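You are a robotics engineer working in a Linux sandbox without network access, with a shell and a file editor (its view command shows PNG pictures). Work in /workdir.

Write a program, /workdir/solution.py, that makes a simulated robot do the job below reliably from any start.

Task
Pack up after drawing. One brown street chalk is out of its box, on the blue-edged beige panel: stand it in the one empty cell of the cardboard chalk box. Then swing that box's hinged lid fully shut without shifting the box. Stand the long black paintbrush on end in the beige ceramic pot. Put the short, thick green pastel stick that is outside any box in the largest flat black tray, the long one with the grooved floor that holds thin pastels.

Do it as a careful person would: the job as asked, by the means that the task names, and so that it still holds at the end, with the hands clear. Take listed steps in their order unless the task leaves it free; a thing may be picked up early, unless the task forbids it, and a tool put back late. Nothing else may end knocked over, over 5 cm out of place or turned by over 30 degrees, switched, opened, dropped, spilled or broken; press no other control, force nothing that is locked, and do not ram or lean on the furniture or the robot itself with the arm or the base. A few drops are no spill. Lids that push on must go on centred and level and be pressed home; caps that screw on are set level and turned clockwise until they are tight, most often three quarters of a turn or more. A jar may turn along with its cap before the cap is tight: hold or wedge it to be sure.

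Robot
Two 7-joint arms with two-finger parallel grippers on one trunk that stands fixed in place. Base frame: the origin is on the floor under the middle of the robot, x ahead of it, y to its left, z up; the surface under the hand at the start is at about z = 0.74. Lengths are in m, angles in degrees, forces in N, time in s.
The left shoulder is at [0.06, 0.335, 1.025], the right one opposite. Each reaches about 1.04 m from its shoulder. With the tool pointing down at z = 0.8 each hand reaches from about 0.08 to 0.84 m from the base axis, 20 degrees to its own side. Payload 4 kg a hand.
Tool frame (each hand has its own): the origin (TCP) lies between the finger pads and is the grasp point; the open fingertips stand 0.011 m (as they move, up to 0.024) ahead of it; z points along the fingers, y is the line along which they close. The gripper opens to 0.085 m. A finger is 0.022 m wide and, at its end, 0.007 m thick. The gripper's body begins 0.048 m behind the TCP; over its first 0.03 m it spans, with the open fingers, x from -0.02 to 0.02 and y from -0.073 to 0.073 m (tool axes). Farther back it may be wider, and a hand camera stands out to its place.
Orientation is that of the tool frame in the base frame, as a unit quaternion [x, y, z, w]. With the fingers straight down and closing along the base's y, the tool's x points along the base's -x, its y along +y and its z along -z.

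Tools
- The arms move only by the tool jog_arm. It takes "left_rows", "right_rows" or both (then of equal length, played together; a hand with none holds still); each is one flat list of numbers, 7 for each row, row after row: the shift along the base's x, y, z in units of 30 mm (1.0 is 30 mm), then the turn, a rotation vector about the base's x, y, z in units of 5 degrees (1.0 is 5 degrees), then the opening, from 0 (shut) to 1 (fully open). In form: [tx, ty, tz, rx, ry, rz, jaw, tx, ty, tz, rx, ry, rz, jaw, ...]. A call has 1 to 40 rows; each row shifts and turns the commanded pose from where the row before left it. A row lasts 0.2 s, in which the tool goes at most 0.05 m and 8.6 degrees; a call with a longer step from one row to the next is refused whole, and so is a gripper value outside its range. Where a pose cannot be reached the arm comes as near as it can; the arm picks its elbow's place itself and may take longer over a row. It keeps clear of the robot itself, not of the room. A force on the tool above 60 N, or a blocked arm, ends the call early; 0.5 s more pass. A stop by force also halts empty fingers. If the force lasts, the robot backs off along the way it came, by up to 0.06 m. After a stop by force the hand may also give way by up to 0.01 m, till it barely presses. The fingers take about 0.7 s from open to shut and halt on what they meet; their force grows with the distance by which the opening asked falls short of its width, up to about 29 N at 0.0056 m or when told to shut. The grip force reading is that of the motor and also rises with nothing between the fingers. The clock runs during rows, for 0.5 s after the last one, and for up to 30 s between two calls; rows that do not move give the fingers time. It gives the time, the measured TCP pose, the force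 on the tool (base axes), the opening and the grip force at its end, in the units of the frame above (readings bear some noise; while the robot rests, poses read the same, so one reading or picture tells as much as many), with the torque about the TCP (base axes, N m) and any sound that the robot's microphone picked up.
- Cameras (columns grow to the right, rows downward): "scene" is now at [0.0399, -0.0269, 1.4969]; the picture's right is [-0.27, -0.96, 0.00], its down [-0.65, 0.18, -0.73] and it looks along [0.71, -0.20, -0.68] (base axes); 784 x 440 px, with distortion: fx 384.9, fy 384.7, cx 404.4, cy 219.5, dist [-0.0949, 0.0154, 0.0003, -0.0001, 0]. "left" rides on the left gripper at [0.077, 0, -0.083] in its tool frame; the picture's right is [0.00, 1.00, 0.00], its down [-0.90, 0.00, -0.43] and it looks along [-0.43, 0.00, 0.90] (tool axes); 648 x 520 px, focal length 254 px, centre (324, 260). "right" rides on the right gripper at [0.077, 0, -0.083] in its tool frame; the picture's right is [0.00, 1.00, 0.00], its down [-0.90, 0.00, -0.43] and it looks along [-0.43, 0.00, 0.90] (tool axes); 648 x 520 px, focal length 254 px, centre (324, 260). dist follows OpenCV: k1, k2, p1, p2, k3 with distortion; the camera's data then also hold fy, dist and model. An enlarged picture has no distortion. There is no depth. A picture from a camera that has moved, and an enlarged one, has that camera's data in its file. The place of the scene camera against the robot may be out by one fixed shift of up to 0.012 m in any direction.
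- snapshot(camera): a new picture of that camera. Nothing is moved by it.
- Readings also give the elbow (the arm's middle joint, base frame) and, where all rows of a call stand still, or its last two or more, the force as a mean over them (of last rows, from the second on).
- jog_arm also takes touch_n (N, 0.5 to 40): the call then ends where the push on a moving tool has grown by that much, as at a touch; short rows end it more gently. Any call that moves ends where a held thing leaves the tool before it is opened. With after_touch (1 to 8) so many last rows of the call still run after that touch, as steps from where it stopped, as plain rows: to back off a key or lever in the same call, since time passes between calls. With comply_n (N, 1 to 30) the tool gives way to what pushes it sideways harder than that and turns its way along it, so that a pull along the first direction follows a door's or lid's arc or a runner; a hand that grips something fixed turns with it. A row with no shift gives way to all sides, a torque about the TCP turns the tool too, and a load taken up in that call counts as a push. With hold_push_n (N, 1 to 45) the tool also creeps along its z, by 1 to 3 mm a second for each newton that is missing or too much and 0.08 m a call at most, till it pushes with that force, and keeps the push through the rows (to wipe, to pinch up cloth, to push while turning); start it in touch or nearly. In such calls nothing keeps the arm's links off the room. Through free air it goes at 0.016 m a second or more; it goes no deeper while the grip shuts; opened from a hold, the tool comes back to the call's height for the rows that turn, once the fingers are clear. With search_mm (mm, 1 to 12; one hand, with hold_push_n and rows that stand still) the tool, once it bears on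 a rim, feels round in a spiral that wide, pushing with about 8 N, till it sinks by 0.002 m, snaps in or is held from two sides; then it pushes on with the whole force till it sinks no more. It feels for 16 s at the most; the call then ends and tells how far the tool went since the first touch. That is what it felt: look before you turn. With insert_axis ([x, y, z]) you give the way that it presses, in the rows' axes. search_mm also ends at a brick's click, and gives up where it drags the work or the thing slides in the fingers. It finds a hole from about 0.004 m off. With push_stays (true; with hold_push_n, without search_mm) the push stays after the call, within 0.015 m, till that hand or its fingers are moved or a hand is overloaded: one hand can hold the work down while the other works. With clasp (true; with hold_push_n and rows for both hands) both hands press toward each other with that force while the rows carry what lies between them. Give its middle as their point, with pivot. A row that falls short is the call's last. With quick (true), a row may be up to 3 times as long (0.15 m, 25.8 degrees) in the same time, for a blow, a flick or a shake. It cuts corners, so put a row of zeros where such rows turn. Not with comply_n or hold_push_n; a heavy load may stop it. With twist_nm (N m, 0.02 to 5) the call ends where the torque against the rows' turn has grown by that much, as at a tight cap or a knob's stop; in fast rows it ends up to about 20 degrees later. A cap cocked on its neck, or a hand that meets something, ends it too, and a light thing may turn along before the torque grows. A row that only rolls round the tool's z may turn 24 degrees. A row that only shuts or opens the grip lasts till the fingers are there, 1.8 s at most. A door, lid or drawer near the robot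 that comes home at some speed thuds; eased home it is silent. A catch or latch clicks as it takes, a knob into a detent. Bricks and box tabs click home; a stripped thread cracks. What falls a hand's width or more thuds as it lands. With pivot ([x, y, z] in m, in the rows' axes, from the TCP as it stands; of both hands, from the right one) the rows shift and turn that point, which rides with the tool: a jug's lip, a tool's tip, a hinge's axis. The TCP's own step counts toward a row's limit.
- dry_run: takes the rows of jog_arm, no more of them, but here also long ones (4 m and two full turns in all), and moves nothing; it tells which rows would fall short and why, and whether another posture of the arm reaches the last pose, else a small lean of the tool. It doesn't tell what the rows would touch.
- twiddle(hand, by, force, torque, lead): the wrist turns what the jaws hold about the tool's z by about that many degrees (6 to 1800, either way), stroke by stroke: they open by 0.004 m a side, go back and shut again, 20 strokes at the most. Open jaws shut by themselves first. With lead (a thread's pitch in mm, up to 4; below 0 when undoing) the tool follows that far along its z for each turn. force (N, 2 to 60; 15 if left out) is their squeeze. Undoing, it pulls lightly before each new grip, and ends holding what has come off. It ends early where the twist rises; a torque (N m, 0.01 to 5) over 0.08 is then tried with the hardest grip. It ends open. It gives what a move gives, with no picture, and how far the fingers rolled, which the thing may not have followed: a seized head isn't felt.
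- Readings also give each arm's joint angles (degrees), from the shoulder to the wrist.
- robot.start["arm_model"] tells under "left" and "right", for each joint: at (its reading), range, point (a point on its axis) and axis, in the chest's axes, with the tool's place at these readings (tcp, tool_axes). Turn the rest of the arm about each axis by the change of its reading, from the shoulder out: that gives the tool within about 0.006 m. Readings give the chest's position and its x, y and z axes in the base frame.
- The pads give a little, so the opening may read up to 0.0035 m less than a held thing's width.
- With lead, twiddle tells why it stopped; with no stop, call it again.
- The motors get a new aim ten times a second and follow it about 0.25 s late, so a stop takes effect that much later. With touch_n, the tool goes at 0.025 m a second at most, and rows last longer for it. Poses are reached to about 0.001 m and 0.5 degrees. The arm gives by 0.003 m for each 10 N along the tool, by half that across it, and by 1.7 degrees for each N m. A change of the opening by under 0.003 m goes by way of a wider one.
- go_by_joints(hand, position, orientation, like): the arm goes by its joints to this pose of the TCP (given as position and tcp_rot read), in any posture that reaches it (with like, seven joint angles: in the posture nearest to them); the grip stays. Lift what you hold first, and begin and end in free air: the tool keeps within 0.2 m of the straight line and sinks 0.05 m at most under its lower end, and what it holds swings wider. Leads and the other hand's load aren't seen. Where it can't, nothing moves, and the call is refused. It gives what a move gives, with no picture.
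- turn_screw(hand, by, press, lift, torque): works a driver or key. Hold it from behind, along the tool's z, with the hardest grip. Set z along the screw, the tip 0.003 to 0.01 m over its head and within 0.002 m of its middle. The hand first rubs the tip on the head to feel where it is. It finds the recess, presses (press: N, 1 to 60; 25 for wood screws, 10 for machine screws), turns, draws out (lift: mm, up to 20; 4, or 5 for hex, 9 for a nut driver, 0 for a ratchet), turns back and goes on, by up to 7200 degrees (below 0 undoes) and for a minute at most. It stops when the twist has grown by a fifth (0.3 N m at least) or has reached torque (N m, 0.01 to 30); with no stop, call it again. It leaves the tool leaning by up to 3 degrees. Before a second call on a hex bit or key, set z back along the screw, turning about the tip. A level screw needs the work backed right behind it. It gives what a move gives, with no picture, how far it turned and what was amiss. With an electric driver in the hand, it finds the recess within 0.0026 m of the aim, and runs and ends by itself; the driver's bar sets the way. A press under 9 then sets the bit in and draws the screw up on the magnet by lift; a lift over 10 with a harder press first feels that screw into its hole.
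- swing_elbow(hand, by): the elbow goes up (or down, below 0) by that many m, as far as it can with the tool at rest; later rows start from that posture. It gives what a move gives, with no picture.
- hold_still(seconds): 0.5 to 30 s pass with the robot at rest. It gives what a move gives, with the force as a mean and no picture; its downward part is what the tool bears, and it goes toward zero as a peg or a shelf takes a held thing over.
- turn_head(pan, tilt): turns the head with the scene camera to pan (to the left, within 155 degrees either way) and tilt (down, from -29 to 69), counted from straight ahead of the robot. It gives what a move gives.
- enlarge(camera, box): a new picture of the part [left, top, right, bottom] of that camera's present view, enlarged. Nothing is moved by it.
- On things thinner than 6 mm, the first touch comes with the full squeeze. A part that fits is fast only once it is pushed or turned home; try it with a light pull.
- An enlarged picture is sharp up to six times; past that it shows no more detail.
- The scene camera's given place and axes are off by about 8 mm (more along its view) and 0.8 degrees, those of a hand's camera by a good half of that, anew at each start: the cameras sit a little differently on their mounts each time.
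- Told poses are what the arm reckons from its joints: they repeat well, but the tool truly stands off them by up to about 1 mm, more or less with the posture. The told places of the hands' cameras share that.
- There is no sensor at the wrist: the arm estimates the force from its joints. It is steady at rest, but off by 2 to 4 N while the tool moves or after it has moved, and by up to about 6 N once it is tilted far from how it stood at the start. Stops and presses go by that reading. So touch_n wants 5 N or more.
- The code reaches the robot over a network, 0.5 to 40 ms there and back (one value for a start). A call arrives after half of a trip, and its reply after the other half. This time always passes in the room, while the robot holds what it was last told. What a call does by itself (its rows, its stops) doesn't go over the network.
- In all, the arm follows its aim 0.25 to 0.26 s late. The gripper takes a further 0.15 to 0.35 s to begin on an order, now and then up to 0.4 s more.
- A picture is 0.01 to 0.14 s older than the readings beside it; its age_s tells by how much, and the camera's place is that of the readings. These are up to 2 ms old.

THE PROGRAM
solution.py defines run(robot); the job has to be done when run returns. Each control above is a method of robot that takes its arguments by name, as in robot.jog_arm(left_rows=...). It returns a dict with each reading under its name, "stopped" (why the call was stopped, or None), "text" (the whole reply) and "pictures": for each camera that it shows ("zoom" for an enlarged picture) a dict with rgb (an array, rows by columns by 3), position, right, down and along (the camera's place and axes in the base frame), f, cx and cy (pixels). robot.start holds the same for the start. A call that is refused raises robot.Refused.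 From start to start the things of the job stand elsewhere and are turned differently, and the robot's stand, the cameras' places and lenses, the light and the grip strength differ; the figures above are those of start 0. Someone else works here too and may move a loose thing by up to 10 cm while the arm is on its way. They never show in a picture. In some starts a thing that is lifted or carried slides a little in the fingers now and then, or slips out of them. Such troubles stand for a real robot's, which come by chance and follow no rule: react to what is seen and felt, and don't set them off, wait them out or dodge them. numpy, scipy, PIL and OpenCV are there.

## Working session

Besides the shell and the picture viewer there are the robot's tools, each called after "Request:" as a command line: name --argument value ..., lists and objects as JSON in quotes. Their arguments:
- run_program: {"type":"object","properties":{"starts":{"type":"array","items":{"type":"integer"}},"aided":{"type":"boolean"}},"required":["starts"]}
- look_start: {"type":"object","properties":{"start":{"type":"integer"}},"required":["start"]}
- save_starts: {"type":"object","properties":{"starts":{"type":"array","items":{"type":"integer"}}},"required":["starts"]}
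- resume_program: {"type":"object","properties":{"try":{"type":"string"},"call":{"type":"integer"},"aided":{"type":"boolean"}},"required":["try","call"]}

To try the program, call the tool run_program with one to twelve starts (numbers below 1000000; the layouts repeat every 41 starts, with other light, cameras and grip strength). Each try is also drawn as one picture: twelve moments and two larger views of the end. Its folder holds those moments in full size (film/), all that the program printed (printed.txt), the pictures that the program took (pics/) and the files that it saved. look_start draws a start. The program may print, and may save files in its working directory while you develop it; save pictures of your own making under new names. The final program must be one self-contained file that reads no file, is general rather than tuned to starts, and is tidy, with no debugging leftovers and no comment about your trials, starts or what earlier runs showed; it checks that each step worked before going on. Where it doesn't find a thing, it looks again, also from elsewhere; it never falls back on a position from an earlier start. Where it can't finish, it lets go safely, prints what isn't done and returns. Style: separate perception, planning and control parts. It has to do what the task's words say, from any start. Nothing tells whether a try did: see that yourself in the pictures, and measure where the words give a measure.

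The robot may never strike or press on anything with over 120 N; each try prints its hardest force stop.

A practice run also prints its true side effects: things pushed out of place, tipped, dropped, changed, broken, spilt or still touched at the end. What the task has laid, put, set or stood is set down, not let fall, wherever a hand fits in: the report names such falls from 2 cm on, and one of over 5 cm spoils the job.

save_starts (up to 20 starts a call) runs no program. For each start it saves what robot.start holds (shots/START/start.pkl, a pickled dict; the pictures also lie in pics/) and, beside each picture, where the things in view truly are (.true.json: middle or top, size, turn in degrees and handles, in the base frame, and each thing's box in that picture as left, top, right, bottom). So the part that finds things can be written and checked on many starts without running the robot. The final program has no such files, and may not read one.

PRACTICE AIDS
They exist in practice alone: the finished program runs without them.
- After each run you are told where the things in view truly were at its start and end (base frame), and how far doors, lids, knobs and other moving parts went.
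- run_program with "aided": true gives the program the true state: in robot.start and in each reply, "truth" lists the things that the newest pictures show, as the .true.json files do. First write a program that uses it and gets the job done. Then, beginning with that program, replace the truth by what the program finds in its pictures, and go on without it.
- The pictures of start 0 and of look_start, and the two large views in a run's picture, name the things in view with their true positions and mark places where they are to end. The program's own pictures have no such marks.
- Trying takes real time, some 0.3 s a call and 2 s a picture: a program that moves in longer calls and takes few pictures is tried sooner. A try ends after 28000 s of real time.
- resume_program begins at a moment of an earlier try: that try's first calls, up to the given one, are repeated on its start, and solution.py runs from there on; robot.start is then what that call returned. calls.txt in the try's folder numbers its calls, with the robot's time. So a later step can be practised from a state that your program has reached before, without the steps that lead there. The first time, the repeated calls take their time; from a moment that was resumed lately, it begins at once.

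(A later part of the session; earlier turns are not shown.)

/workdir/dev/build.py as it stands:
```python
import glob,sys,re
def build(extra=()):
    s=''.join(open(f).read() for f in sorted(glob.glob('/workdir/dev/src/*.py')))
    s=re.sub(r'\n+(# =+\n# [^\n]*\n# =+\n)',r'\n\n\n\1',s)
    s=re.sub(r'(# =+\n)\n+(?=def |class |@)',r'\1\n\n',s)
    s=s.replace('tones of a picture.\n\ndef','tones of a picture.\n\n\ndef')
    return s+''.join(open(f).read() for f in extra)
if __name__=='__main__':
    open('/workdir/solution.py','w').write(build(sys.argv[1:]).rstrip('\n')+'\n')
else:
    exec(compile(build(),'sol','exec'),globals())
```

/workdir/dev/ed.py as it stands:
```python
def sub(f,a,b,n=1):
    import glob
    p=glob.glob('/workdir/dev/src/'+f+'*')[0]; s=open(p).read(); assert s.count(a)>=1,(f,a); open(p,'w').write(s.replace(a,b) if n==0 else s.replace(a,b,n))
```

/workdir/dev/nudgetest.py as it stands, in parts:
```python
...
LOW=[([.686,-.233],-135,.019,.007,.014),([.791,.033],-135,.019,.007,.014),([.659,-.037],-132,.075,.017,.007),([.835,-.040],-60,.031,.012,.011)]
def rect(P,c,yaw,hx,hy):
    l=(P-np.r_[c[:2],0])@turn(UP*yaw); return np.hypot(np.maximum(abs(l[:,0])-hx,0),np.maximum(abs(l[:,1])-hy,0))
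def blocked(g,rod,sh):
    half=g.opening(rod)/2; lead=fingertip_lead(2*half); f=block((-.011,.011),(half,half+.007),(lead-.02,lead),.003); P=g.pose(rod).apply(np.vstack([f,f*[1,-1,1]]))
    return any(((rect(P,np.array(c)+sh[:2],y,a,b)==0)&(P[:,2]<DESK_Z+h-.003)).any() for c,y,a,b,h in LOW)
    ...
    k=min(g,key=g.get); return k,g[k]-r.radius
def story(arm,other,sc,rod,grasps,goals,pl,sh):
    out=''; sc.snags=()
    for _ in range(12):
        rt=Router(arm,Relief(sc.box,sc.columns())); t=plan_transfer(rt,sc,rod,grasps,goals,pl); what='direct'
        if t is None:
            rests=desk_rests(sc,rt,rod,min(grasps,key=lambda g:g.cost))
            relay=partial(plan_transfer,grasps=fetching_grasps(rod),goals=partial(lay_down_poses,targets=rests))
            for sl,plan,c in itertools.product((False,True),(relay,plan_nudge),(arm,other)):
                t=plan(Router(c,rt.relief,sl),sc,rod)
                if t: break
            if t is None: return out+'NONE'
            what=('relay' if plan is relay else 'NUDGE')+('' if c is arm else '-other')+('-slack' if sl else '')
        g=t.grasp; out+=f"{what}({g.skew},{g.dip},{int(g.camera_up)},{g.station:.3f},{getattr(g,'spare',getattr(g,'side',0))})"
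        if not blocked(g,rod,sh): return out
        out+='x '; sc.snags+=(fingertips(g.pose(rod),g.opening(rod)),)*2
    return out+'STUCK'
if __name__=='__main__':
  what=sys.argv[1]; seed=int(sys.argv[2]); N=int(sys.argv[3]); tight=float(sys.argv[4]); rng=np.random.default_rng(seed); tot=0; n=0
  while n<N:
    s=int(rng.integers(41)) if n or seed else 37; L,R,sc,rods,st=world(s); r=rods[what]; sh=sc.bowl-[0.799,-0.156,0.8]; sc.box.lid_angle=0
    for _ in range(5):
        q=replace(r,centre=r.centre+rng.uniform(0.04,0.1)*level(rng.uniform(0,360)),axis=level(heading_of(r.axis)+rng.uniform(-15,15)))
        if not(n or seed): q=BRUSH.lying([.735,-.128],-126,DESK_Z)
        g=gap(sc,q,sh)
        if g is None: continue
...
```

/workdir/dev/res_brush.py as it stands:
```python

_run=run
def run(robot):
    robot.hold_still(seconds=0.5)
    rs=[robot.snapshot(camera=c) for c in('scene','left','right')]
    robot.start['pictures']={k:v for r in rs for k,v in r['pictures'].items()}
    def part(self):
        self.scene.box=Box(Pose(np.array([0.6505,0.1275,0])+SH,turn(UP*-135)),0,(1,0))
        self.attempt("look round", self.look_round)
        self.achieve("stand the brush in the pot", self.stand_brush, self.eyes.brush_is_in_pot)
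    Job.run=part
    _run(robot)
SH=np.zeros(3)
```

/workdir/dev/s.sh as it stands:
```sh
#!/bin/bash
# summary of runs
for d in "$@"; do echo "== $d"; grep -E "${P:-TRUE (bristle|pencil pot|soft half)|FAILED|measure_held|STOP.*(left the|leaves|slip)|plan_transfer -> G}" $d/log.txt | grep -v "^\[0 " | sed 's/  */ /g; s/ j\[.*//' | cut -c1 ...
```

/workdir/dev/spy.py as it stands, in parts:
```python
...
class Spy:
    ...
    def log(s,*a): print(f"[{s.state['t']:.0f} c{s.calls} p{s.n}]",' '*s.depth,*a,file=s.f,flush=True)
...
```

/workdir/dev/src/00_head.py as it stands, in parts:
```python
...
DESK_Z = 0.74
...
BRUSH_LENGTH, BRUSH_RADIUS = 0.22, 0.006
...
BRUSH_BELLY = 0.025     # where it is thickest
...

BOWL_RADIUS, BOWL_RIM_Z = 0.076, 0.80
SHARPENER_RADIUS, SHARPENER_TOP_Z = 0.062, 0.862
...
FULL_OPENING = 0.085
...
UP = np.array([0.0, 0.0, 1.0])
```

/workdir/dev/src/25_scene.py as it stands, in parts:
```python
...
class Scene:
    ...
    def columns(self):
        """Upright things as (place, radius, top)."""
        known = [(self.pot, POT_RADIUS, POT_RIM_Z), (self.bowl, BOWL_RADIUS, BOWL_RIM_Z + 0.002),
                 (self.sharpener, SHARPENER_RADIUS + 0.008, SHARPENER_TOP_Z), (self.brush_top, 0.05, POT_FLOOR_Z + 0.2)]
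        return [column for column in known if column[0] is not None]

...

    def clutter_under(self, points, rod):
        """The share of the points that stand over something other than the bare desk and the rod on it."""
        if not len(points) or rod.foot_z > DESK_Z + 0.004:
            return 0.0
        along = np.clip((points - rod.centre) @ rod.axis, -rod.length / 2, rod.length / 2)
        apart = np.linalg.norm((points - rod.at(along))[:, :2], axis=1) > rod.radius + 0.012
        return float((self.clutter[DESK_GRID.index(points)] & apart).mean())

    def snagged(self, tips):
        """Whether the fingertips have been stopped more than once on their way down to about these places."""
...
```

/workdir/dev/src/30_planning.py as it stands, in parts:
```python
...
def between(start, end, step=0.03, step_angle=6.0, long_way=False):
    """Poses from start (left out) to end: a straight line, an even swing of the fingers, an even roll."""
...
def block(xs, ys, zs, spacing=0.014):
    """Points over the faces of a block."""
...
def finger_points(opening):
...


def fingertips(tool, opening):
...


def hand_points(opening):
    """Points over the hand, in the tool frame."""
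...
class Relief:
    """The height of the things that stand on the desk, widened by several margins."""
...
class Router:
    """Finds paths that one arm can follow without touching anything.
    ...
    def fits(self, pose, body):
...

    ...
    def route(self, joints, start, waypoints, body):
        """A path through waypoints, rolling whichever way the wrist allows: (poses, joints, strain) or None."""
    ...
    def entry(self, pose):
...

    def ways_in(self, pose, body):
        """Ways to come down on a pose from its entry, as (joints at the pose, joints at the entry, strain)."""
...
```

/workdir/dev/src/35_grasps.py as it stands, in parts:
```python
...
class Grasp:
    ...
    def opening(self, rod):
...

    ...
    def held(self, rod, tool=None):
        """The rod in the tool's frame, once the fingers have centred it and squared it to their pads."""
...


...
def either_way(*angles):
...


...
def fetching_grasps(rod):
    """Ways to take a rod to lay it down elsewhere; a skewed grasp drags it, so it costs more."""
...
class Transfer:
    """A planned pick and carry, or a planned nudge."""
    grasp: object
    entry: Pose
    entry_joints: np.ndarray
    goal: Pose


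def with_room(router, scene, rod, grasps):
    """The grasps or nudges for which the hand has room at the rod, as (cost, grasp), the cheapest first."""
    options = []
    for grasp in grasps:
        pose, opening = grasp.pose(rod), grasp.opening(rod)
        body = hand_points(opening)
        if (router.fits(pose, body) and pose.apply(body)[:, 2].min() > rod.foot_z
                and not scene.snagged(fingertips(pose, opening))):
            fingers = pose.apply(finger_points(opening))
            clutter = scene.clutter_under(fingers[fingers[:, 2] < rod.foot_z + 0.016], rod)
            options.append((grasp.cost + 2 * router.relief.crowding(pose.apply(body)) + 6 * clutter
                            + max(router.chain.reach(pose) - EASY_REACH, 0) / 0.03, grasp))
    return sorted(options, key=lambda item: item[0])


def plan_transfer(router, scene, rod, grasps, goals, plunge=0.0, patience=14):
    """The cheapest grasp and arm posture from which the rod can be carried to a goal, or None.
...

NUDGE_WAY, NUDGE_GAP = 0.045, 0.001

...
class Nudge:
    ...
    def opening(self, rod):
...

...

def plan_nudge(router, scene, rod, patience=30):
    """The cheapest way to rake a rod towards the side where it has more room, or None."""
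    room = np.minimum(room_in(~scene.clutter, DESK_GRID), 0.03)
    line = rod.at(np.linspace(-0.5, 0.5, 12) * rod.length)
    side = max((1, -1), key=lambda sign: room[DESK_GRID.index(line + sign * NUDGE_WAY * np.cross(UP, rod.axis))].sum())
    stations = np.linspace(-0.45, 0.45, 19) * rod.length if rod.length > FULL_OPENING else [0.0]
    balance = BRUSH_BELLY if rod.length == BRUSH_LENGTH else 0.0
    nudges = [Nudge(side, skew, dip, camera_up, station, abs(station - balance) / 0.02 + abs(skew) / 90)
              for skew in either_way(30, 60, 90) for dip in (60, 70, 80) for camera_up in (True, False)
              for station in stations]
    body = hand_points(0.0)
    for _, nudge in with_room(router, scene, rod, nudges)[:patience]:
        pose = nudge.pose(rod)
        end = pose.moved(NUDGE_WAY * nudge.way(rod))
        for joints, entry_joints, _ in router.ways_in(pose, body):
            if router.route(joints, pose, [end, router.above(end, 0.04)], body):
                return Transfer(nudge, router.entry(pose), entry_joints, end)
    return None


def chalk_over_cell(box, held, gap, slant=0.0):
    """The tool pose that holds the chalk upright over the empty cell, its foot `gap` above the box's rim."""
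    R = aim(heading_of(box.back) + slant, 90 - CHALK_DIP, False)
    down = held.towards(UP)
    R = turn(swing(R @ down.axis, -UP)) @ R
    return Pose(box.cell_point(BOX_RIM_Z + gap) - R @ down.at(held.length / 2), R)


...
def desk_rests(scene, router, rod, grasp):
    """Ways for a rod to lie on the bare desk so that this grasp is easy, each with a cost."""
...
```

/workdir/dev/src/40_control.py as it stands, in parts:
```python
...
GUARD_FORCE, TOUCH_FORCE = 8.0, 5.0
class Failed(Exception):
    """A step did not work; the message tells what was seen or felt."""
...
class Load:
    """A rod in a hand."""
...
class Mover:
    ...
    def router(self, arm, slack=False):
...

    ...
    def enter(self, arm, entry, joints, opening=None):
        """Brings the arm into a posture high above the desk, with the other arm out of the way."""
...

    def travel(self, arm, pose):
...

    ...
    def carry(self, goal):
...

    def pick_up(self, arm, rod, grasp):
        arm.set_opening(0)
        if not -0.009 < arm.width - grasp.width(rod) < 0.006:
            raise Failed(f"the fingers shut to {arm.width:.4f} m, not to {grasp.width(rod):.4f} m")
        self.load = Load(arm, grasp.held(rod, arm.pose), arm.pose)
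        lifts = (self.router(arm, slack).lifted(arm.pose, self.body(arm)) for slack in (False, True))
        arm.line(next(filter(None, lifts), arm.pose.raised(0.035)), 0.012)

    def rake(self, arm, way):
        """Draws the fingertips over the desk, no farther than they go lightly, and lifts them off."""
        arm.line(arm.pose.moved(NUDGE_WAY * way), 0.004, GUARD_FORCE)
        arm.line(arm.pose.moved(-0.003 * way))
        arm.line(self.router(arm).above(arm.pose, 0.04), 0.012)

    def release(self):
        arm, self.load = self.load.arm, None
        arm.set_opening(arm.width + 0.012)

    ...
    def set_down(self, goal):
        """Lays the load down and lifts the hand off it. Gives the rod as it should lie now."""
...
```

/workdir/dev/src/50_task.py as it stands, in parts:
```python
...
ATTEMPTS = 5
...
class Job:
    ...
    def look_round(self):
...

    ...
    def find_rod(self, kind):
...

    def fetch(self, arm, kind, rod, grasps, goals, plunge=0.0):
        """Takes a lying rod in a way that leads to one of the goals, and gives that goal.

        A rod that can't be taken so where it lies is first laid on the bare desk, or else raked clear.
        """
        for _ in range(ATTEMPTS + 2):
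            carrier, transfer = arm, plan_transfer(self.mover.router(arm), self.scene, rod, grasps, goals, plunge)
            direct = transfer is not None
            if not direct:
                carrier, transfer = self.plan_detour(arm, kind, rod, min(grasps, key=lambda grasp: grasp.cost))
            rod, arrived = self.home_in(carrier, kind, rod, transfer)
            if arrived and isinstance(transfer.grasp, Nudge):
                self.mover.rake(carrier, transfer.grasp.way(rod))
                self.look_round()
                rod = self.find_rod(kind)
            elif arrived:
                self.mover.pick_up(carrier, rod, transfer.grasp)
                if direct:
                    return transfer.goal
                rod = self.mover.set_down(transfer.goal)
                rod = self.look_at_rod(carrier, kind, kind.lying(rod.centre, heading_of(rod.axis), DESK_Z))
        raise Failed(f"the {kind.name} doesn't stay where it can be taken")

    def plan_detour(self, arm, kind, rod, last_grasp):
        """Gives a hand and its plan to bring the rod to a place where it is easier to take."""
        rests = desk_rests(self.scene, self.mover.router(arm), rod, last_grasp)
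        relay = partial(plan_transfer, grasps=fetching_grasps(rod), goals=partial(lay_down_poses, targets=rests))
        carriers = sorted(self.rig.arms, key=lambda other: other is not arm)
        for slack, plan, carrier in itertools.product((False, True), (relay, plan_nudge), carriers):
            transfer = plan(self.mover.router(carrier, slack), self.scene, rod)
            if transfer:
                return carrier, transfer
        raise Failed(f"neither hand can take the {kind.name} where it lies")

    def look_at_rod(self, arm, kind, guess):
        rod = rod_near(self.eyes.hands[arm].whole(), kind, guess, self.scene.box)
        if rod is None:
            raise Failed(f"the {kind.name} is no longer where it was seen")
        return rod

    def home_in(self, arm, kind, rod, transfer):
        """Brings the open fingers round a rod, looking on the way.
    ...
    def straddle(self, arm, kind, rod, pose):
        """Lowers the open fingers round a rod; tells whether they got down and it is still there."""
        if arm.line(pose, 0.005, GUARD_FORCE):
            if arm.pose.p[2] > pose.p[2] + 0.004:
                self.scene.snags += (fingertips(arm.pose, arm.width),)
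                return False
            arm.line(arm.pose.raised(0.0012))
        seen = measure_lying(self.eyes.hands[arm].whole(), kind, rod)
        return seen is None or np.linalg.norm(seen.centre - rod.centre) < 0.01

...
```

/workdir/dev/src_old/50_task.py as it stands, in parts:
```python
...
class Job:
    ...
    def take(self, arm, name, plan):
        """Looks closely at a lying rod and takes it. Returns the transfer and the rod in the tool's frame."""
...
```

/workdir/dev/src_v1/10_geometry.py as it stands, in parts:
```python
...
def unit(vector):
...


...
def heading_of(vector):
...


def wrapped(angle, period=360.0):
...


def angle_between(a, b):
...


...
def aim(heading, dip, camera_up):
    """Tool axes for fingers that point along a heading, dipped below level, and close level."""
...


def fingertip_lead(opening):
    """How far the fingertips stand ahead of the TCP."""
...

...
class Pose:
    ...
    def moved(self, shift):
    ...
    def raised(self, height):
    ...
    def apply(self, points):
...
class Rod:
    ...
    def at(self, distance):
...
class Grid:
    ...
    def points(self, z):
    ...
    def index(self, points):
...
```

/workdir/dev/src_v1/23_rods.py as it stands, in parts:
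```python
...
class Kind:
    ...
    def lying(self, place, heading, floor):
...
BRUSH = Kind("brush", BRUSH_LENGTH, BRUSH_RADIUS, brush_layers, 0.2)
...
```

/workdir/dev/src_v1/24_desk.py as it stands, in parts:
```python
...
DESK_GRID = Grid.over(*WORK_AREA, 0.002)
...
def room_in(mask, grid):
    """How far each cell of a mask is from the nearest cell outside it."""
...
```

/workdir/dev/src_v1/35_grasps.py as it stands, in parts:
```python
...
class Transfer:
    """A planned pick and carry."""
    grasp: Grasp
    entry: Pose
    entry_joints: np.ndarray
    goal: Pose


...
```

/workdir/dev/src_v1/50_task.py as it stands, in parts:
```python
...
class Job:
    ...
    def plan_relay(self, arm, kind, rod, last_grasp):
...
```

View /tmp/m.png

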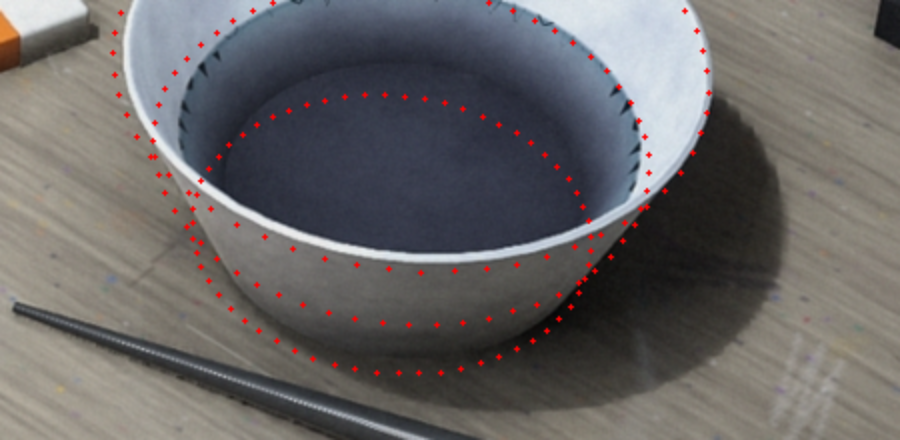

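```bash
cd /workdir/dev; cp -r src src_v2; python3 - <<'E'
from ed import sub
import re
sub('00','BOWL_RADIUS, BOWL_RIM_Z = 0.076, 0.80','BOWL_FOOT_RADIUS, BOWL_RADIUS, BOWL_RIM_Z = 0.053, 0.076, 0.80')
sub('25','''    def clutter_under(self''','''    def bowl_gap(self, points):
        """How near the points come to the bowl, whose wall flares out towards its rim."""
        if self.bowl is None:
            return np.inf
        wall = np.interp(points[:, 2], (DESK_Z, BOWL_RIM_Z), (BOWL_FOOT_RADIUS, BOWL_RADIUS))
        return np.maximum(np.linalg.norm((points - self.bowl)[:, :2], axis=1) - wall, points[:, 2] - BOWL_RIM_Z).min()

    def clutter_under(self''')
p='src/35_grasps.py'; s=open(p).read()
a=s.index('NUDGE_WAY, NUDGE_GAP'); b=s.index('def chalk_over_cell')
s=s[:a]+'''RAKE_WAY, RAKE_DIVE = 0.055, 0.08


@dataclass
class Rake:
    """A planned way to dive behind a lying rod with the shut fingers and draw it sideways."""
    entry: Pose
    entry_joints: np.ndarray
    low: Pose
    shift: np.ndarray


def backed_off(pose, way=RAKE_DIVE):
    return pose.moved(-way * pose.R[:, 2])


def raking_poses(rod, way):
    """Tool poses, each with a cost, that put the shut fingertips just above the support and just beyond the rod."""
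    stations = np.linspace(-0.45, 0.45, 25) * rod.length if rod.length > FULL_OPENING else [0.0]
    balance = BRUSH_BELLY if rod.length == BRUSH_LENGTH else 0.0
    for skew, dip, camera_up in itertools.product(either_way(30, 60, 90), (50, 60, 70, 80), (True, False)):
        R = aim(heading_of(-way) + skew, dip, camera_up)
        fingers = finger_points(0.0) @ R.T
        lowest = fingers[:, 2].min()
        tips = fingers[fingers[:, 2] < lowest + 2 * rod.radius]
        beyond = (tips @ way).max() + rod.radius + 0.004
        for station in stations:
            tcp = rod.at(station - tips.mean(0) @ rod.axis) - beyond * way
            yield (Pose(np.r_[tcp[:2], rod.foot_z + 0.001 - lowest], R),
                   abs(station - balance) / 0.03 + abs(skew) / 120 + abs(dip - 65) / 50)


def plan_rake(router, scene, rod, patience=30):
    """The cheapest way to rake a rod towards the side where it has more room, or None."""
    room = np.minimum(room_in(~scene.clutter, DESK_GRID), 0.03)
    line, left = rod.at(np.linspace(-0.5, 0.5, 12) * rod.length), np.cross(UP, rod.axis)
    way = max((left, -left), key=lambda side: room[DESK_GRID.index(line + RAKE_WAY * side)].sum())
    under_rim = Router(router.chain, Relief(scene.box, replace(scene, bowl=None).columns()), router.slack)
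    body, options = hand_points(0.0), []
    for low, cost in raking_poses(rod, way):
        if router.fits(backed_off(low), body) and under_rim.fits(low, body) and not scene.snagged(fingertips(low, 0)):
            gap = min(scene.bowl_gap(pose.apply(body)) for pose in between(backed_off(low), low, 0.01))
            if gap > (0.003 if router.slack else 0.007):
                fingers = low.apply(finger_points(0.0))
                tips = fingers[fingers[:, 2] < rod.foot_z + 0.016]
                clutter = sum(scene.clutter_under(tips + part * RAKE_WAY * way, rod) for part in (0, 0.7, 1))
                options.append((cost + 4 * clutter + max(0.015 - gap, 0) / 0.01, low))
    for _, low in sorted(options, key=lambda item: item[0])[:patience]:
        start, end = backed_off(low), low.moved(RAKE_WAY * way)
        for joints, entry_joints, _ in router.ways_in(start, body):
            if under_rim.route(joints, start, [low, end, backed_off(end)], body):
                return Rake(router.entry(start), entry_joints, low, RAKE_WAY * way)
    return None


'''+s[b:]
open(p,'w').write(s)
sub('35','''    """A planned pick and carry, or a planned nudge."""
    grasp: object''','''    """A planned pick and carry."""
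    grasp: Grasp''')
sub('35','The grasps or nudges for which','The grasps for which')
sub('35','def backed_off(pose, way=RAKE_DIVE):\n    return pose.moved(-way * pose.R[:, 2])','def backed_off(pose):\n    return pose.moved(-RAKE_DIVE * pose.R[:, 2])')
p='src/40_control.py'; s=open(p).read()
a=s.index('    def rake(self'); b=s.index('    def release(self')
s=s[:a]+'''    def rake(self, arm, rake):
        """Draws a rod over the desk with the fingertips, no farther than it goes lightly."""
        self.enter(arm, rake.entry, rake.entry_joints, 0.0)
        self.travel(arm, backed_off(rake.low))
        if self.reach_down(arm, rake.low):
            arm.line(arm.pose.moved(rake.shift), 0.004, GUARD_FORCE)
            arm.line(arm.pose.moved(-0.003 * unit(rake.shift)))
            self.scene.snags = ()
        arm.line(backed_off(arm.pose), 0.012)

'''+s[b:]
open(p,'w').write(s)
sub('40','''    def pick_up(self, arm, rod, grasp):
''','''    def reach_down(self, arm, pose):
        """Lowers empty fingers to just above the desk; tells whether they got there, and notes the place if not."""
        if arm.line(pose, 0.005, GUARD_FORCE):
            if arm.pose.p[2] > pose.p[2] + 0.004:
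                self.scene.snags += (fingertips(pose, arm.width),)
                return False
            arm.line(arm.pose.raised(0.0012))
        return True

    def pick_up(self, arm, rod, grasp):
''')
sub('40','''        self.load = Load(arm, grasp.held(rod, arm.pose), arm.pose)
''','''        self.load, self.scene.snags = Load(arm, grasp.held(rod, arm.pose), arm.pose), ()
''')
sub('50','''        if arm.line(pose, 0.005, GUARD_FORCE):
            if arm.pose.p[2] > pose.p[2] + 0.004:
                self.scene.snags += (fingertips(arm.pose, arm.width),)
                return False
            arm.line(arm.pose.raised(0.0012))
''','''        if not self.mover.reach_down(arm, pose):
            return False
''')
p='src/50_task.py'; s=open(p).read()
a=s.index('        for _ in range(ATTEMPTS + 2):'); b=s.index('    def look_at_rod')
s=s[:a]+'''        for _ in range(ATTEMPTS + 2):
            carrier, plan = arm, plan_transfer(self.mover.router(arm), self.scene, rod, grasps, goals, plunge)
            direct = plan is not None
            if not direct:
                carrier, plan = self.plan_detour(arm, kind, rod, min(grasps, key=lambda grasp: grasp.cost))
            if isinstance(plan, Rake):
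                self.mover.rake(carrier, plan)
                self.look_round()
                rod = self.find_rod(kind)
                continue
            rod, arrived = self.home_in(carrier, kind, rod, plan)
            if arrived:
                self.mover.pick_up(carrier, rod, plan.grasp)
                if direct:
                    return plan.goal
                rod = self.mover.set_down(plan.goal)
                rod = self.look_at_rod(carrier, kind, kind.lying(rod.centre, heading_of(rod.axis), DESK_Z))
        raise Failed(f"the {kind.name} doesn't stay where it can be taken")

    def plan_detour(self, arm, kind, rod, last_grasp):
        """Gives a hand and its plan to bring the rod to a place where it is easier to take.

        Carrying it there is preferred to raking it, unless the fingers have found their way down blocked.
        """
        rests = desk_rests(self.scene, self.mover.router(arm), rod, last_grasp)
        relay = partial(plan_transfer, grasps=fetching_grasps(rod), goals=partial(lay_down_poses, targets=rests))
        planners = (plan_rake, relay) if len(self.scene.snags) > 1 else (relay, plan_rake)
        carriers = sorted(self.rig.arms, key=lambda other: other is not arm)
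        for slack, planner, carrier in itertools.product((False, True), planners, carriers):
            plan = planner(self.mover.router(carrier, slack), self.scene, rod)
            if plan:
                return carrier, plan
        raise Failed(f"neither hand can take the {kind.name} where it lies")

'''+s[b:]
open(p,'w').write(s)

s=open('nudgetest.py').read()
a=s.index('def blocked'); b=s.index('def gap')
s=s[:a]+'''def blocked(pose,opening,sh):
    half=opening/2; lead=fingertip_lead(2*half); f=block((-.011,.011),(half,half+.007),(lead-.02,lead),.003); P=pose.apply(np.vstack([f,f*[1,-1,1]]))
    return any(((rect(P,np.array(c)+sh[:2],y,a,b)==0)&(P[:,2]<DESK_Z+h-.003)).any() for c,y,a,b,h in LOW)
'''+s[b:]
a=s.index('def story'); b=s.index("if __name__")
s=s[:a]+'''def story(arm,other,sc,rod,grasps,goals,pl,sh):
    out=''; sc.snags=()
    for _ in range(12):
        rt=Router(arm,Relief(sc.box,sc.columns())); t=plan_transfer(rt,sc,rod,grasps,goals,pl); what='direct'
        if t is None:
            rests=desk_rests(sc,rt,rod,min(grasps,key=lambda g:g.cost))
            relay=partial(plan_transfer,grasps=fetching_grasps(rod),goals=partial(lay_down_poses,targets=rests))
            for sl,plan,c in itertools.product((False,True),(plan_rake,relay) if len(sc.snags)>1 else (relay,plan_rake),(arm,other)):
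                t=plan(Router(c,rt.relief,sl),sc,rod)
                if t: break
            if t is None: return out+'NONE'
            what=('relay' if plan is relay else 'RAKE')+('' if c is arm else '-other')+('-slack' if sl else '')
        if isinstance(t,Rake):
            pose,op=t.low,0; st=(fingertips(pose,0).mean(0)-rod.centre)@rod.axis
            out+=f"{what}(sk{wrapped(heading_of(pose.R[:,2])-heading_of(-t.shift)):.0f},d{angle_between(pose.R[:,2],UP)-90:.0f},s{st:.3f},to{heading_of(t.shift):.0f})"
        else:
            g=t.grasp; pose,op=g.pose(rod),g.opening(rod); out+=f"{what}({g.skew},{g.dip},{int(g.camera_up)},{g.station:.3f})"
        if blocked(pose,op,sh): out+='x '; sc.snags+=(fingertips(pose,op),)*2
        elif isinstance(t,Rake):
            if any(blocked(pose.moved(t.shift*k),0,sh) for k in(.3,.6,1)): out+='SWEEP'
            rod=replace(rod,centre=rod.centre+0.85*t.shift); sc.snags=(); out+=' ' if gap(sc,rod,sh) else 'PUSHES '
        else: return out
    return out+'STUCK'
'''+s[b:]
s=s.replace("if not(n or seed): q=BRUSH.lying([.735,-.128],-126,DESK_Z)","if not seed and n<2: q=BRUSH.lying(*(([.735,-.128],-123),([.7145,-.1496],-120.6))[n],DESK_Z)")
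open('nudgetest.py','w').write(s)
E
sed -i 's/plan_nudge/plan_rake/' spy.py; sed -i 's/^    if isinstance(x,View): return .V./&\n    if isinstance(x,Rake): return f"Rake({x.low.p} h{heading_of(x.low.R[:,2]):.0f} d{angle_between(x.low.R[:,2],UP)-90:.0f} to{heading_of(x.shift):.0f})"/' spy.py
(python3 nudgetest.py brush 0 14 0.03 > /tmp/n0.txt 2>&1 &  python3 nudgetest.py brush 5 14 0.03 > /tmp/n1.txt 2>&1; wait); cat /tmp/n0.txt /tmp/n1.txt
```

```text
37 [ 0.735 -0.128] -123 low0 3 RAKE(sk0,d50,s0.074,to147) relay(180,80,1,0.060) 5s
28 [ 0.678 -0.114] -121 sharp 12 relay(180,60,1,0.000) 2s
28 [ 0.717 -0.131] -134 bowl 17 relay(0,90,0,0.060) 2s
1 [ 0.717 -0.062] -138 low1 7 direct(180,70,0,0.025) 3s
26 [ 0.698 -0.138] -135 sharp 5 relay(0,70,0,0.075) 2s
14 [ 0.733 -0.134] -130 bowl 6 relay(0,90,0,0.075) 2s
14 [ 0.705 -0.029] -131 low2 5 direct(180,70,0,0.025)x direct(180,70,0,0.035)x direct(180,70,0,0.050)x direct(180,60,0,0.017)x RAKE(sk0,d80,s0.041,to-41)x RAKE(sk-30,d80,s0.024,to-41)x RAKE(sk-30,d60,s0.014,to-41)x RAKE(sk0,d80,s0.058,to-41)x RAKE(sk-30,d80,s-0.000,to-41)x RAKE(sk0,d80,s0.074,to-41)x RAKE(sk0,d70,s0.091,to-41)x RAKE(sk-90,d60,s-0.013,to-41)x STUCK 18s
14 [ 0.596 -0.152] -137 low2 12 relay(0,80,1,0.000) 8s
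32 [ 0.737 -0.075] -125 low1 7 relay(180,70,1,-0.100)x RAKE(sk-90,d50,s0.018,to-35)PUSHES relay(180,60,1,-0.100)x RAKE(sk0,d50,s-0.074,to145)x RAKE-other(sk-30,d50,s-0.063,to145)x RAKE-other(sk0,d60,s-0.091,to145)x RAKE-other-slack(sk-30,d50,s-0.046,to145) relay(180,70,1,-0.100)x RAKE(sk-90,d50,s0.018,to-35)PUSHES relay(180,60,1,-0.100)x RAKE(sk0,d50,s-0.074,to145)x RAKE-other(sk-30,d50,s-0.063,to145)x STUCK 23s
7 [ 0.745 -0.031] -145 low1 10 direct(180,70,0,0.025) 1s
7 [ 0.709 -0.132] -128 sharp 18 relay(0,90,0,0.060) 2s
30 [ 0.752 -0.05 ] -130 low1 9 relay(180,70,1,-0.060)x RAKE(sk-90,d70,s0.021,to-40)PUSHES relay(180,60,1,-0.100) 10s
20 [ 0.7   -0.137] -136 sharp 7 relay(180,80,1,0.030) 2s
20 [ 0.737 -0.102] -124 low3 8 RAKE(sk0,d50,s0.091,to146) direct(180,70,0,0.025) 3s
of 15
27 [ 0.72  -0.087] -117 low1 5 relay(180,70,1,-0.100) 2s
33 [ 0.518 -0.031] 11 low2 19 direct(180,76,0,0.025) 1s
31 [ 0.663 -0.146] -134 sharp 8 relay(0,90,0,0.015) 2s
39 [ 0.72  -0.071] -136 low1 13 direct(180,70,0,0.050) 1s
39 [ 0.645 -0.181] -139 sharp 3 relay(0,80,0,0.000) 3s
9 [ 0.605 -0.047] -130 low2 10 direct(180,70,0,0.050) 1s
37 [ 0.688 -0.057] -129 low2 8 direct(180,76,0,0.025)x direct(180,70,0,0.017)x direct(180,76,0,0.035) 3s
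37 [ 0.624 -0.024] -136 low2 5 direct(180,70,0,0.025)x direct(180,70,0,0.035) 2s
24 [ 0.514 -0.032] 136 low2 16 direct(180,70,0,0.025) 3s
29 [ 0.637 -0.107] -133 low2 8 direct(180,70,0,0.025) 1s
29 [ 0.622 -0.14 ] -125 low2 5 relay(0,70,1,0.000) 2s
29 [ 0.613 -0.127] -132 low2 3 direct(180,76,0,0.017) 2s
2 [ 0.7   -0.136] -141 sharp 11 relay(0,80,0,0.060) 2s
4 [ 0.495 -0.129] 44 low2 30 direct(180,70,0,0.017) 2s
of 19
```

```bash
cd /workdir/dev; python3 - <<'E'
from ed import sub
sub('35','''def plan_rake(router, scene, rod, patience=30):
    """The cheapest way to rake a rod towards the side where it has more room, or None."""
    room = np.minimum(room_in(~scene.clutter, DESK_GRID), 0.03)
    line, left = rod.at(np.linspace(-0.5, 0.5, 12) * rod.length), np.cross(UP, rod.axis)
    way = max((left, -left), key=lambda side: room[DESK_GRID.index(line + RAKE_WAY * side)].sum())
''','''def roomier_side(relief, scene, rod):
    """The direction, square to a rod, in which it can go without meeting a tall thing and has the most room."""
    room = np.minimum(room_in(~scene.clutter, DESK_GRID), 0.03)
    line, left = rod.at(np.linspace(-0.5, 0.5, 12) * rod.length), np.cross(UP, rod.axis)

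    def merit(side):
        moved = line + RAKE_WAY * side
        blocked = relief.tight[relief.grid.index(moved)] > DESK_Z + 0.001
        return room[DESK_GRID.index(moved)].sum() - 0.05 * blocked.sum()

    return max((left, -left), key=merit)


def plan_rake(router, scene, rod, patience=30):
    """The cheapest way to rake a rod towards the side where it has more room, or None."""
    way = roomier_side(router.relief, scene, rod)
''')
sub('35','''RAKE_WAY, RAKE_DIVE = ''','''def plan_relay(router, scene, rod, rests):
    """A way to lay a rod down as one of the rests, or None. It is taken by its very end only as a last resort."""
    grasps = [grasp for grasp in fetching_grasps(rod) if router.slack or abs(grasp.station) < 0.08]
    return plan_transfer(router, scene, rod, grasps, partial(lay_down_poses, targets=rests))


RAKE_WAY, RAKE_DIVE = ''')
sub('50','''        rests = desk_rests(self.scene, self.mover.router(arm), rod, last_grasp)
        relay = partial(plan_transfer, grasps=fetching_grasps(rod), goals=partial(lay_down_poses, targets=rests))
''','''        relay = partial(plan_relay, rests=desk_rests(self.scene, self.mover.router(arm), rod, last_grasp))
''')
sub('40','''    def reach_down(self, arm, pose):
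        """Lowers empty fingers to just above the desk; tells whether they got there, and notes the place if not."""
        if arm.line(pose, 0.005, GUARD_FORCE):
            if arm.pose.p[2] > pose.p[2] + 0.004:
''','''    def reach_down(self, arm, pose, leeway):
        """Lowers empty fingers to a pose; tells whether they came within `leeway` of it, and notes the place if not."""
        if arm.line(pose, 0.005, GUARD_FORCE):
            if arm.pose.p[2] > pose.p[2] + leeway:
''')
sub('40','self.reach_down(arm, rake.low)','self.reach_down(arm, rake.low, 0.007)')
sub('50','self.mover.reach_down(arm, pose)','self.mover.reach_down(arm, pose, 0.004)')
s=open('nudgetest.py').read()
s=s.replace("relay=partial(plan_transfer,grasps=fetching_grasps(rod),goals=partial(lay_down_poses,targets=rests))","relay=partial(plan_relay,rests=rests)")
s=s.replace("(P[:,2]<DESK_Z+h-.003)","(P[:,2]<DESK_Z+h-(.003 if opening else .007))")
open('nudgetest.py','w').write(s)
E
(python3 nudgetest.py brush 0 45 0.03 > /tmp/n0.txt 2>&1 &  python3 nudgetest.py brush 7 45 0.03 > /tmp/n1.txt 2>&1; wait); cat /tmp/n0.txt /tmp/n1.txt | grep -E "RAKE|x |NONE|STUCK|of|slack|Err"
```

```text
37 [ 0.735 -0.128] -123 low0 3 RAKE(sk0,d50,s0.074,to147) relay(180,80,1,0.060) 4s
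14 [ 0.705 -0.029] -131 low2 5 direct(180,70,0,0.025)x direct(180,70,0,0.035)x direct(180,70,0,0.050)x direct(180,60,0,0.017)x RAKE(sk0,d80,s0.041,to-41) relay(180,80,1,-0.075)x RAKE(sk0,d60,s0.025,to139) direct(180,70,0,0.025)x direct(180,70,0,0.035)x direct(180,70,0,0.050)x direct(180,60,0,0.017)x RAKE(sk0,d80,s0.041,to-41) STUCK 15s
32 [ 0.737 -0.075] -125 low1 7 RAKE(sk0,d60,s0.025,to145) direct(180,70,0,0.035) 3s
30 [ 0.752 -0.05 ] -130 low1 9 relay(180,70,1,-0.060)x RAKE(sk0,d60,s0.033,to140) direct(180,70,0,0.025)x direct(180,70,0,0.035)x direct(180,70,0,0.050)x direct(180,70,0,0.017)x RAKE(sk-30,d80,s0.024,to-40) relay(180,70,1,-0.060)x RAKE(sk0,d60,s0.033,to140) direct(180,70,0,0.025)x direct(180,70,0,0.035)x direct(180,70,0,0.050)x STUCK 24s
20 [ 0.737 -0.102] -124 low3 8 RAKE(sk0,d50,s0.091,to146) direct(180,70,0,0.025) 2s
26 [ 0.752 -0.081] -126 low3 5 RAKE(sk0,d60,s-0.058,to144)PUSHES direct(180,70,0,0.050) 5s
17 [ 0.76  -0.051] -126 low1 8 relay(180,60,1,-0.060)x RAKE(sk0,d60,s0.008,to144) direct(180,70,0,0.025) 5s
29 [ 0.751 -0.058] -136 low3 6 relay(180,60,0,-0.075)x RAKE(sk0,d60,s0.041,to134)PUSHES direct(180,70,0,0.035)x direct(180,70,0,0.017)x direct(180,70,0,0.050)x direct(180,70,0,0.025)x RAKE(sk-60,d60,s-0.045,to-46) relay(180,60,0,-0.075)x RAKE(sk0,d60,s0.041,to134)PUSHES direct(180,70,0,0.035)x direct(180,70,0,0.017)x direct(180,70,0,0.050)x STUCK 21s
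1 [ 0.718 -0.019] -125 low2 5 direct(180,70,0,0.025)x direct(180,70,0,0.035)x direct(180,60,0,0.017)x direct(180,76,0,0.050) 6s
19 [0.49  0.008] 45 box 7 direct(180,76,0,0.025) 2s
1 [ 0.59  -0.064] -124 box 7 direct(180,70,0,0.025) 2s
14 [ 0.732 -0.126] -133 low3 9 RAKE(sk30,d50,s0.046,to137) direct(180,76,0,0.025) 3s
28 [ 0.67  -0.079] -144 low2 3 direct(180,70,0,0.025)x direct(180,70,0,0.035)x direct(180,76,0,0.050)x direct(180,70,0,0.017)x RAKE(sk0,d80,s0.074,to-54) direct(180,76,0,0.025) 6s
of 53
1 [ 0.707 -0.028] -130 low2 5 direct(180,70,0,0.025)x direct(180,76,0,0.035)x direct(180,76,0,0.050)x direct(180,60,0,0.017)x RAKE(sk-30,d80,s0.024,to-40) relay(180,70,1,-0.075)x RAKE(sk0,d60,s0.025,to140) direct(180,70,0,0.025)x direct(180,76,0,0.035)x direct(180,76,0,0.050)x direct(180,60,0,0.017)x RAKE(sk-30,d80,s0.024,to-40) STUCK 20s
12 [ 0.718 -0.156] 49 bowl 2 relay(180,80,0,-0.060)x RAKE(sk0,d50,s-0.041,to139) relay(180,80,0,-0.060) 4s
1 [ 0.744 -0.067] -129 low1 13 relay(180,70,1,-0.075)x RAKE(sk0,d60,s0.025,to141) direct(180,76,0,0.050) 6s
9 [ 0.71  -0.157] -122 sharp 3 relay(0,80,0,0.060)x RAKE(sk0,d50,s0.033,to148)PUSHES relay(180,70,1,0.000) 5s
7 [ 0.755 -0.075] -127 low3 3 RAKE(sk0,d60,s-0.049,to143)PUSHES direct(180,70,0,0.025) 5s
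7 [ 0.737 -0.088] -122 low1 9 RAKE(sk0,d50,s0.082,to148) direct(180,70,0,0.025) 3s
of 61
```

```bash
cd /workdir/dev; python3 - <<'E'
from ed import sub
p='src/35_grasps.py'; s=open(p).read()
a=s.index('def roomier_side'); b=s.index('    under_rim = ')
s=s[:a]+'''def raking_shift(relief, scene, rod):
    """The sideways shift that gives the most room round a rod's grip without running the rest of it into anything."""
    low = room_in(~scene.clutter | near_rod(DESK_GRID.points(DESK_Z), rod), DESK_GRID)
    tall = room_in(relief.tight < DESK_Z + 0.001, relief.grid)
    line = rod.at(np.linspace(-0.5, 0.5, 12) * rod.length)
    grip = rod.at(balance_point(rod) + np.array([-0.01, 0.02]))

    def merit(shift):
        round_grip = np.minimum(low[DESK_GRID.index(grip + shift)], tall[relief.grid.index(grip + shift)] - 0.015)
        round_rest = low[DESK_GRID.index(line + shift)]
        return (np.minimum(round_grip, 0.04).mean() + 3 * np.minimum(round_rest, 0.012).mean()
                - np.linalg.norm(shift) / 20)

    return max((way * np.cross(UP, rod.axis) for way in either_way(0.025, 0.035, 0.045, 0.055)[1:]), key=merit)


def plan_rake(router, scene, rod, patience=30):
    """The cheapest way to rake a rod to where it has more room, or None."""
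    shift = raking_shift(router.relief, scene, rod)
    way = unit(shift)
    stroke = shift + RAKE_GAP * way
'''+s[b:]
open(p,'w').write(s)
sub('35','RAKE_WAY, RAKE_DIVE = 0.055, 0.08','RAKE_GAP, RAKE_DIVE = 0.004, 0.08')
sub('35','rod.radius + 0.004\n        for station','rod.radius + RAKE_GAP\n        for station')
sub('35','tips + part * RAKE_WAY * way','tips + part * stroke')
sub('35','low.moved(RAKE_WAY * way)','low.moved(stroke)')
sub('35','low, RAKE_WAY * way)','low, stroke)')
sub('35','    shift: np.ndarray\n','    stroke: np.ndarray\n')
sub('35','''    balance = BRUSH_BELLY if rod.length == BRUSH_LENGTH else 0.0
''','')
sub('35','abs(station - balance)','abs(station - balance_point(rod))')
sub('35','def raking_poses','''def balance_point(rod):
    return BRUSH_BELLY if rod.length == BRUSH_LENGTH else 0.0


def raking_poses''')
s=open('src/40_control.py').read().replace('rake.shift','rake.stroke'); open('src/40_control.py','w').write(s)
sub('25','''        along = np.clip((points - rod.centre) @ rod.axis, -rod.length / 2, rod.length / 2)
        apart = np.linalg.norm((points - rod.at(along))[:, :2], axis=1) > rod.radius + 0.012
        return float((self.clutter[DESK_GRID.index(points)] & apart).mean())
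''','''        return float((self.clutter[DESK_GRID.index(points)] & ~near_rod(points, rod)).mean())
''')
sub('25','''@dataclass
class Scene:''','''def near_rod(points, rod):
    """Which of the points stand over a lying rod or over the strip of desk that it may hide."""
    along = np.clip((points - rod.centre) @ rod.axis, -rod.length / 2, rod.length / 2)
    return np.linalg.norm((points - rod.at(along))[..., :2], axis=-1) < rod.radius + 0.012


@dataclass
class Scene:''')
for f in('nudgetest.py','spy.py'):
    s=open(f).read().replace('t.shift','t.stroke').replace('x.shift','x.stroke').replace("0.85*t.stroke","t.stroke-0.004*unit(t.stroke)").replace("to{heading_of(t.stroke):.0f}","to{heading_of(t.stroke):.0f}/{np.linalg.norm(t.stroke)*1000:.0f}"); open(f,'w').write(s)
E
grep -n -A3 "def at" src/10_geometry.py; head -3 src/25_scene.py
(python3 nudgetest.py brush 0 45 0.03 > /tmp/n0.txt 2>&1 &  python3 nudgetest.py brush 7 45 0.03 > /tmp/n1.txt 2>&1; wait); cat /tmp/n0.txt /tmp/n1.txt | grep -E "RAKE|NONE|STUCK|of|slack|Err"
```

```text
100:    def at(self, distance):
101-        return self.centre + np.multiply.outer(distance, self.axis)
102-
103-    def carried(self, pose):
def near_rod(points, rod):
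    """Which of the points stand over a lying rod or over the strip of desk that it may hide."""
    along = np.clip((points - rod.centre) @ rod.axis, -rod.length / 2, rod.length / 2)
37 [ 0.735 -0.128] -123 low0 3 RAKE(sk0,d50,s0.074,to147/59) relay(180,60,1,0.015) 6s
14 [ 0.705 -0.029] -131 low2 5 direct(180,70,0,0.025)x direct(180,70,0,0.035)x direct(180,70,0,0.050)x direct(180,60,0,0.017)x RAKE(sk-0,d80,s0.017,to-41/29)PUSHES direct(180,76,0,0.025) 6s
32 [ 0.737 -0.075] -125 low1 7 RAKE(sk0,d60,s0.025,to145/29)PUSHES relay(180,70,1,-0.075) 4s
30 [ 0.752 -0.05 ] -130 low1 9 relay(180,70,1,-0.060)x RAKE(sk0,d60,s0.025,to140/29)PUSHES direct(180,76,0,0.025) 8s
20 [ 0.737 -0.102] -124 low3 8 RAKE(sk0,d50,s0.091,to146/49) direct(180,60,0,0.017) 3s
26 [ 0.752 -0.081] -126 low3 5 RAKE(sk0,d60,s-0.058,to144/49)PUSHES relay(180,80,1,-0.075) 6s
17 [ 0.76  -0.051] -126 low1 8 relay(180,60,1,-0.060)x RAKE(sk0,d60,s0.008,to144/39)PUSHES direct(180,76,0,0.017) 6s
29 [ 0.751 -0.058] -136 low3 6 relay(180,60,0,-0.075)x RAKE(sk0,d60,s0.025,to134/29)PUSHES direct(180,76,0,0.025) 5s
14 [ 0.732 -0.126] -133 low3 9 RAKE(sk30,d50,s0.046,to137/59) direct(180,70,0,0.025) 3s
28 [ 0.67  -0.079] -144 low2 3 direct(180,70,0,0.025)x direct(180,70,0,0.035)x direct(180,76,0,0.050)x direct(180,70,0,0.017)x RAKE(sk0,d70,s0.066,to-54/29) direct(180,70,0,0.025) 6s
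of 53
1 [ 0.707 -0.028] -130 low2 5 direct(180,70,0,0.025)x direct(180,76,0,0.035)x direct(180,76,0,0.050)x direct(180,60,0,0.017)x RAKE(sk0,d80,s0.041,to-40/29)PUSHES direct(180,70,0,0.050) 9s
12 [ 0.718 -0.156] 49 bowl 2 relay(180,80,0,-0.060)x RAKE(sk0,d50,s-0.041,to139/59) relay(0,90,1,-0.045) 5s
1 [ 0.744 -0.067] -129 low1 13 relay(180,70,1,-0.075)x RAKE(sk0,d60,s0.025,to141/29)PUSHES direct(180,60,0,0.050) 4s
9 [ 0.71  -0.157] -122 sharp 3 relay(0,80,0,0.060)x RAKE(sk0,d50,s0.033,to148/59)PUSHES relay(0,80,0,0.045) 5s
7 [ 0.755 -0.075] -127 low3 3 RAKE(sk0,d60,s-0.049,to143/49)PUSHES direct(180,60,0,0.050) 5s
7 [ 0.737 -0.088] -122 low1 9 RAKE(sk0,d50,s0.082,to148/39)PUSHES relay(180,80,1,-0.030) 5s
of 61
```

```bash
cd /workdir/dev; python3 build.py spy.py res_brush.py; sed -n 113,117p ../runs/039_start202/calls.txt; cat > v.sh <<'E'
#!/bin/bash
grep -v "measure_lying\|TRUE \(hard\|square\|blunt\|pencil t\|fixa\|large\|shav\|elec\|chalk\|slot\|sanded\)\|pot_near\|seek_pot\|survey\|black_in\|brush_is_in\|measure_pot\|calibrate\|STOP.*as much as" $1/log.txt | sed 's/  */ /g; s/ j\[.*//' | cut -c1-140
E
chmod +x v.sh
```

```text
113 241.0 s jog_arm
114 252.7 s go_by_joints
115 252.7 s snapshot
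116 253.7 s enlarge
117 253.8 s snapshot
```

Request:
resume_program --try "039_start202" --call 114 --aided true

```text
start 202: the program ran to its end; ended at 421 s after 84 calls; force stops 0; side effects: none; picture: runs/040_start202/film.png
truly, at the start (base frame, m): street chalk middle [0.969, 0.212, 0.761], turned -135.0 degrees; empty cell of the chalk box top [0.641, 0.178, 0.743], turned -135.0 degrees; chalk box lid middle [0.7, 0.078, 0.875], turned to 101.0 degrees (shut 0.0, open 112.0); bristle brush middle [0.679, -0.099, 0.746], turned -132.0 degrees; pencil pot middle [0.989, -0.124, 0.788], turned -130.0 degrees; soft half stick middle [0.508, -0.101, 0.747], turned 28.0 degrees; slotted pastel tray top [0.938, -0.541, 0.752], turned -135.0 degrees; street chalk middle [0.579, 0.116, 0.778], turned -149.0 degrees; street chalk middle [0.6, 0.137, 0.778], turned -149.0 degrees; street chalk middle [0.599, 0.096, 0.778], turned -149.0 degrees; street chalk middle [0.621, 0.157, 0.778], turned -149.0 degrees; street chalk middle [0.62, 0.117, 0.778], turned -149.0 degrees; street chalk middle [0.619, 0.076, 0.778], turned -149.0 degrees; street chalk middle [0.641, 0.137, 0.778], turned -149.0 degrees; electric pencil sharpener middle [0.601, -0.297, 0.801], turned -135.0 degrees; street chalk middle [0.64, 0.097, 0.779], turned -149.0 degrees
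truly, at the end (base frame, m): chalk box lid middle [0.649, 0.129, 0.816], turned to -0.0 degrees (shut 0.0, open 112.0); bristle brush middle [1.018, -0.125, 0.854], turned -5.0 degrees; pencil pot middle [0.989, -0.124, 0.788], turned -130.0 degrees; soft half stick middle [0.508, -0.101, 0.747], turned 28.0 degrees; slotted pastel tray top [0.938, -0.541, 0.752], turned -135.0 degrees
truly, parts that move: chalk box lid turns from 0 (shut) to 112 (open) degrees: 101 at the start, -0 to 101.1 on the way, -0 at the end; fixative spray trigger turns from 0 (shut) to 20 (open) degrees: -0 at the start, -0 to -0 on the way, -0 at the end
robot time 420.1 calls 80 pictures 29
```

Request:
resume_program --try "031_start37" --call 119 --aided true

```text
start 37: the program ran to its end; ended at 443 s after 88 calls; force stops 0; side effects: none; picture: runs/041_start37/film.png
truly, at the start (base frame, m): street chalk middle [0.969, 0.212, 0.761], turned -135.0 degrees; empty cell of the chalk box top [0.641, 0.178, 0.743], turned -135.0 degrees; chalk box lid middle [0.7, 0.078, 0.875], turned to 101.0 degrees (shut 0.0, open 112.0); bristle brush middle [0.679, -0.099, 0.746], turned -132.0 degrees; pencil pot middle [0.998, -0.129, 0.788], turned 56.0 degrees; soft half stick middle [0.455, 0.085, 0.747], turned -76.0 degrees; slotted pastel tray top [0.938, -0.541, 0.752], turned -135.0 degrees; electric pencil sharpener middle [0.601, -0.297, 0.801], turned -135.0 degrees; street chalk middle [0.579, 0.116, 0.778], turned -149.0 degrees; street chalk middle [0.6, 0.137, 0.778], turned -149.0 degrees; shavings tray middle [0.592, -0.288, 0.765], turned -135.0 degrees; street chalk middle [0.621, 0.157, 0.778], turned -149.0 degrees; street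 chalk middle [0.599, 0.096, 0.778], turned -149.0 degrees; street chalk middle [0.62, 0.117, 0.778], turned -149.0 degrees; street chalk middle [0.641, 0.137, 0.778], turned -149.0 degrees; street chalk middle [0.619, 0.076, 0.778], turned -149.0 degrees
truly, at the end (base frame, m): chalk box lid middle [0.649, 0.129, 0.816], turned to -0.0 degrees (shut 0.0, open 112.0); bristle brush middle [1.027, -0.125, 0.853], turned 29.0 degrees; pencil pot middle [0.998, -0.129, 0.788], turned 56.0 degrees; soft half stick middle [0.455, 0.085, 0.747], turned -76.0 degrees; slotted pastel tray top [0.938, -0.541, 0.752], turned -135.0 degrees
truly, parts that move: chalk box lid turns from 0 (shut) to 112 (open) degrees: 101 at the start, -0 to 101 on the way, -0 at the end
robot time 442.2 calls 84 pictures 29
```

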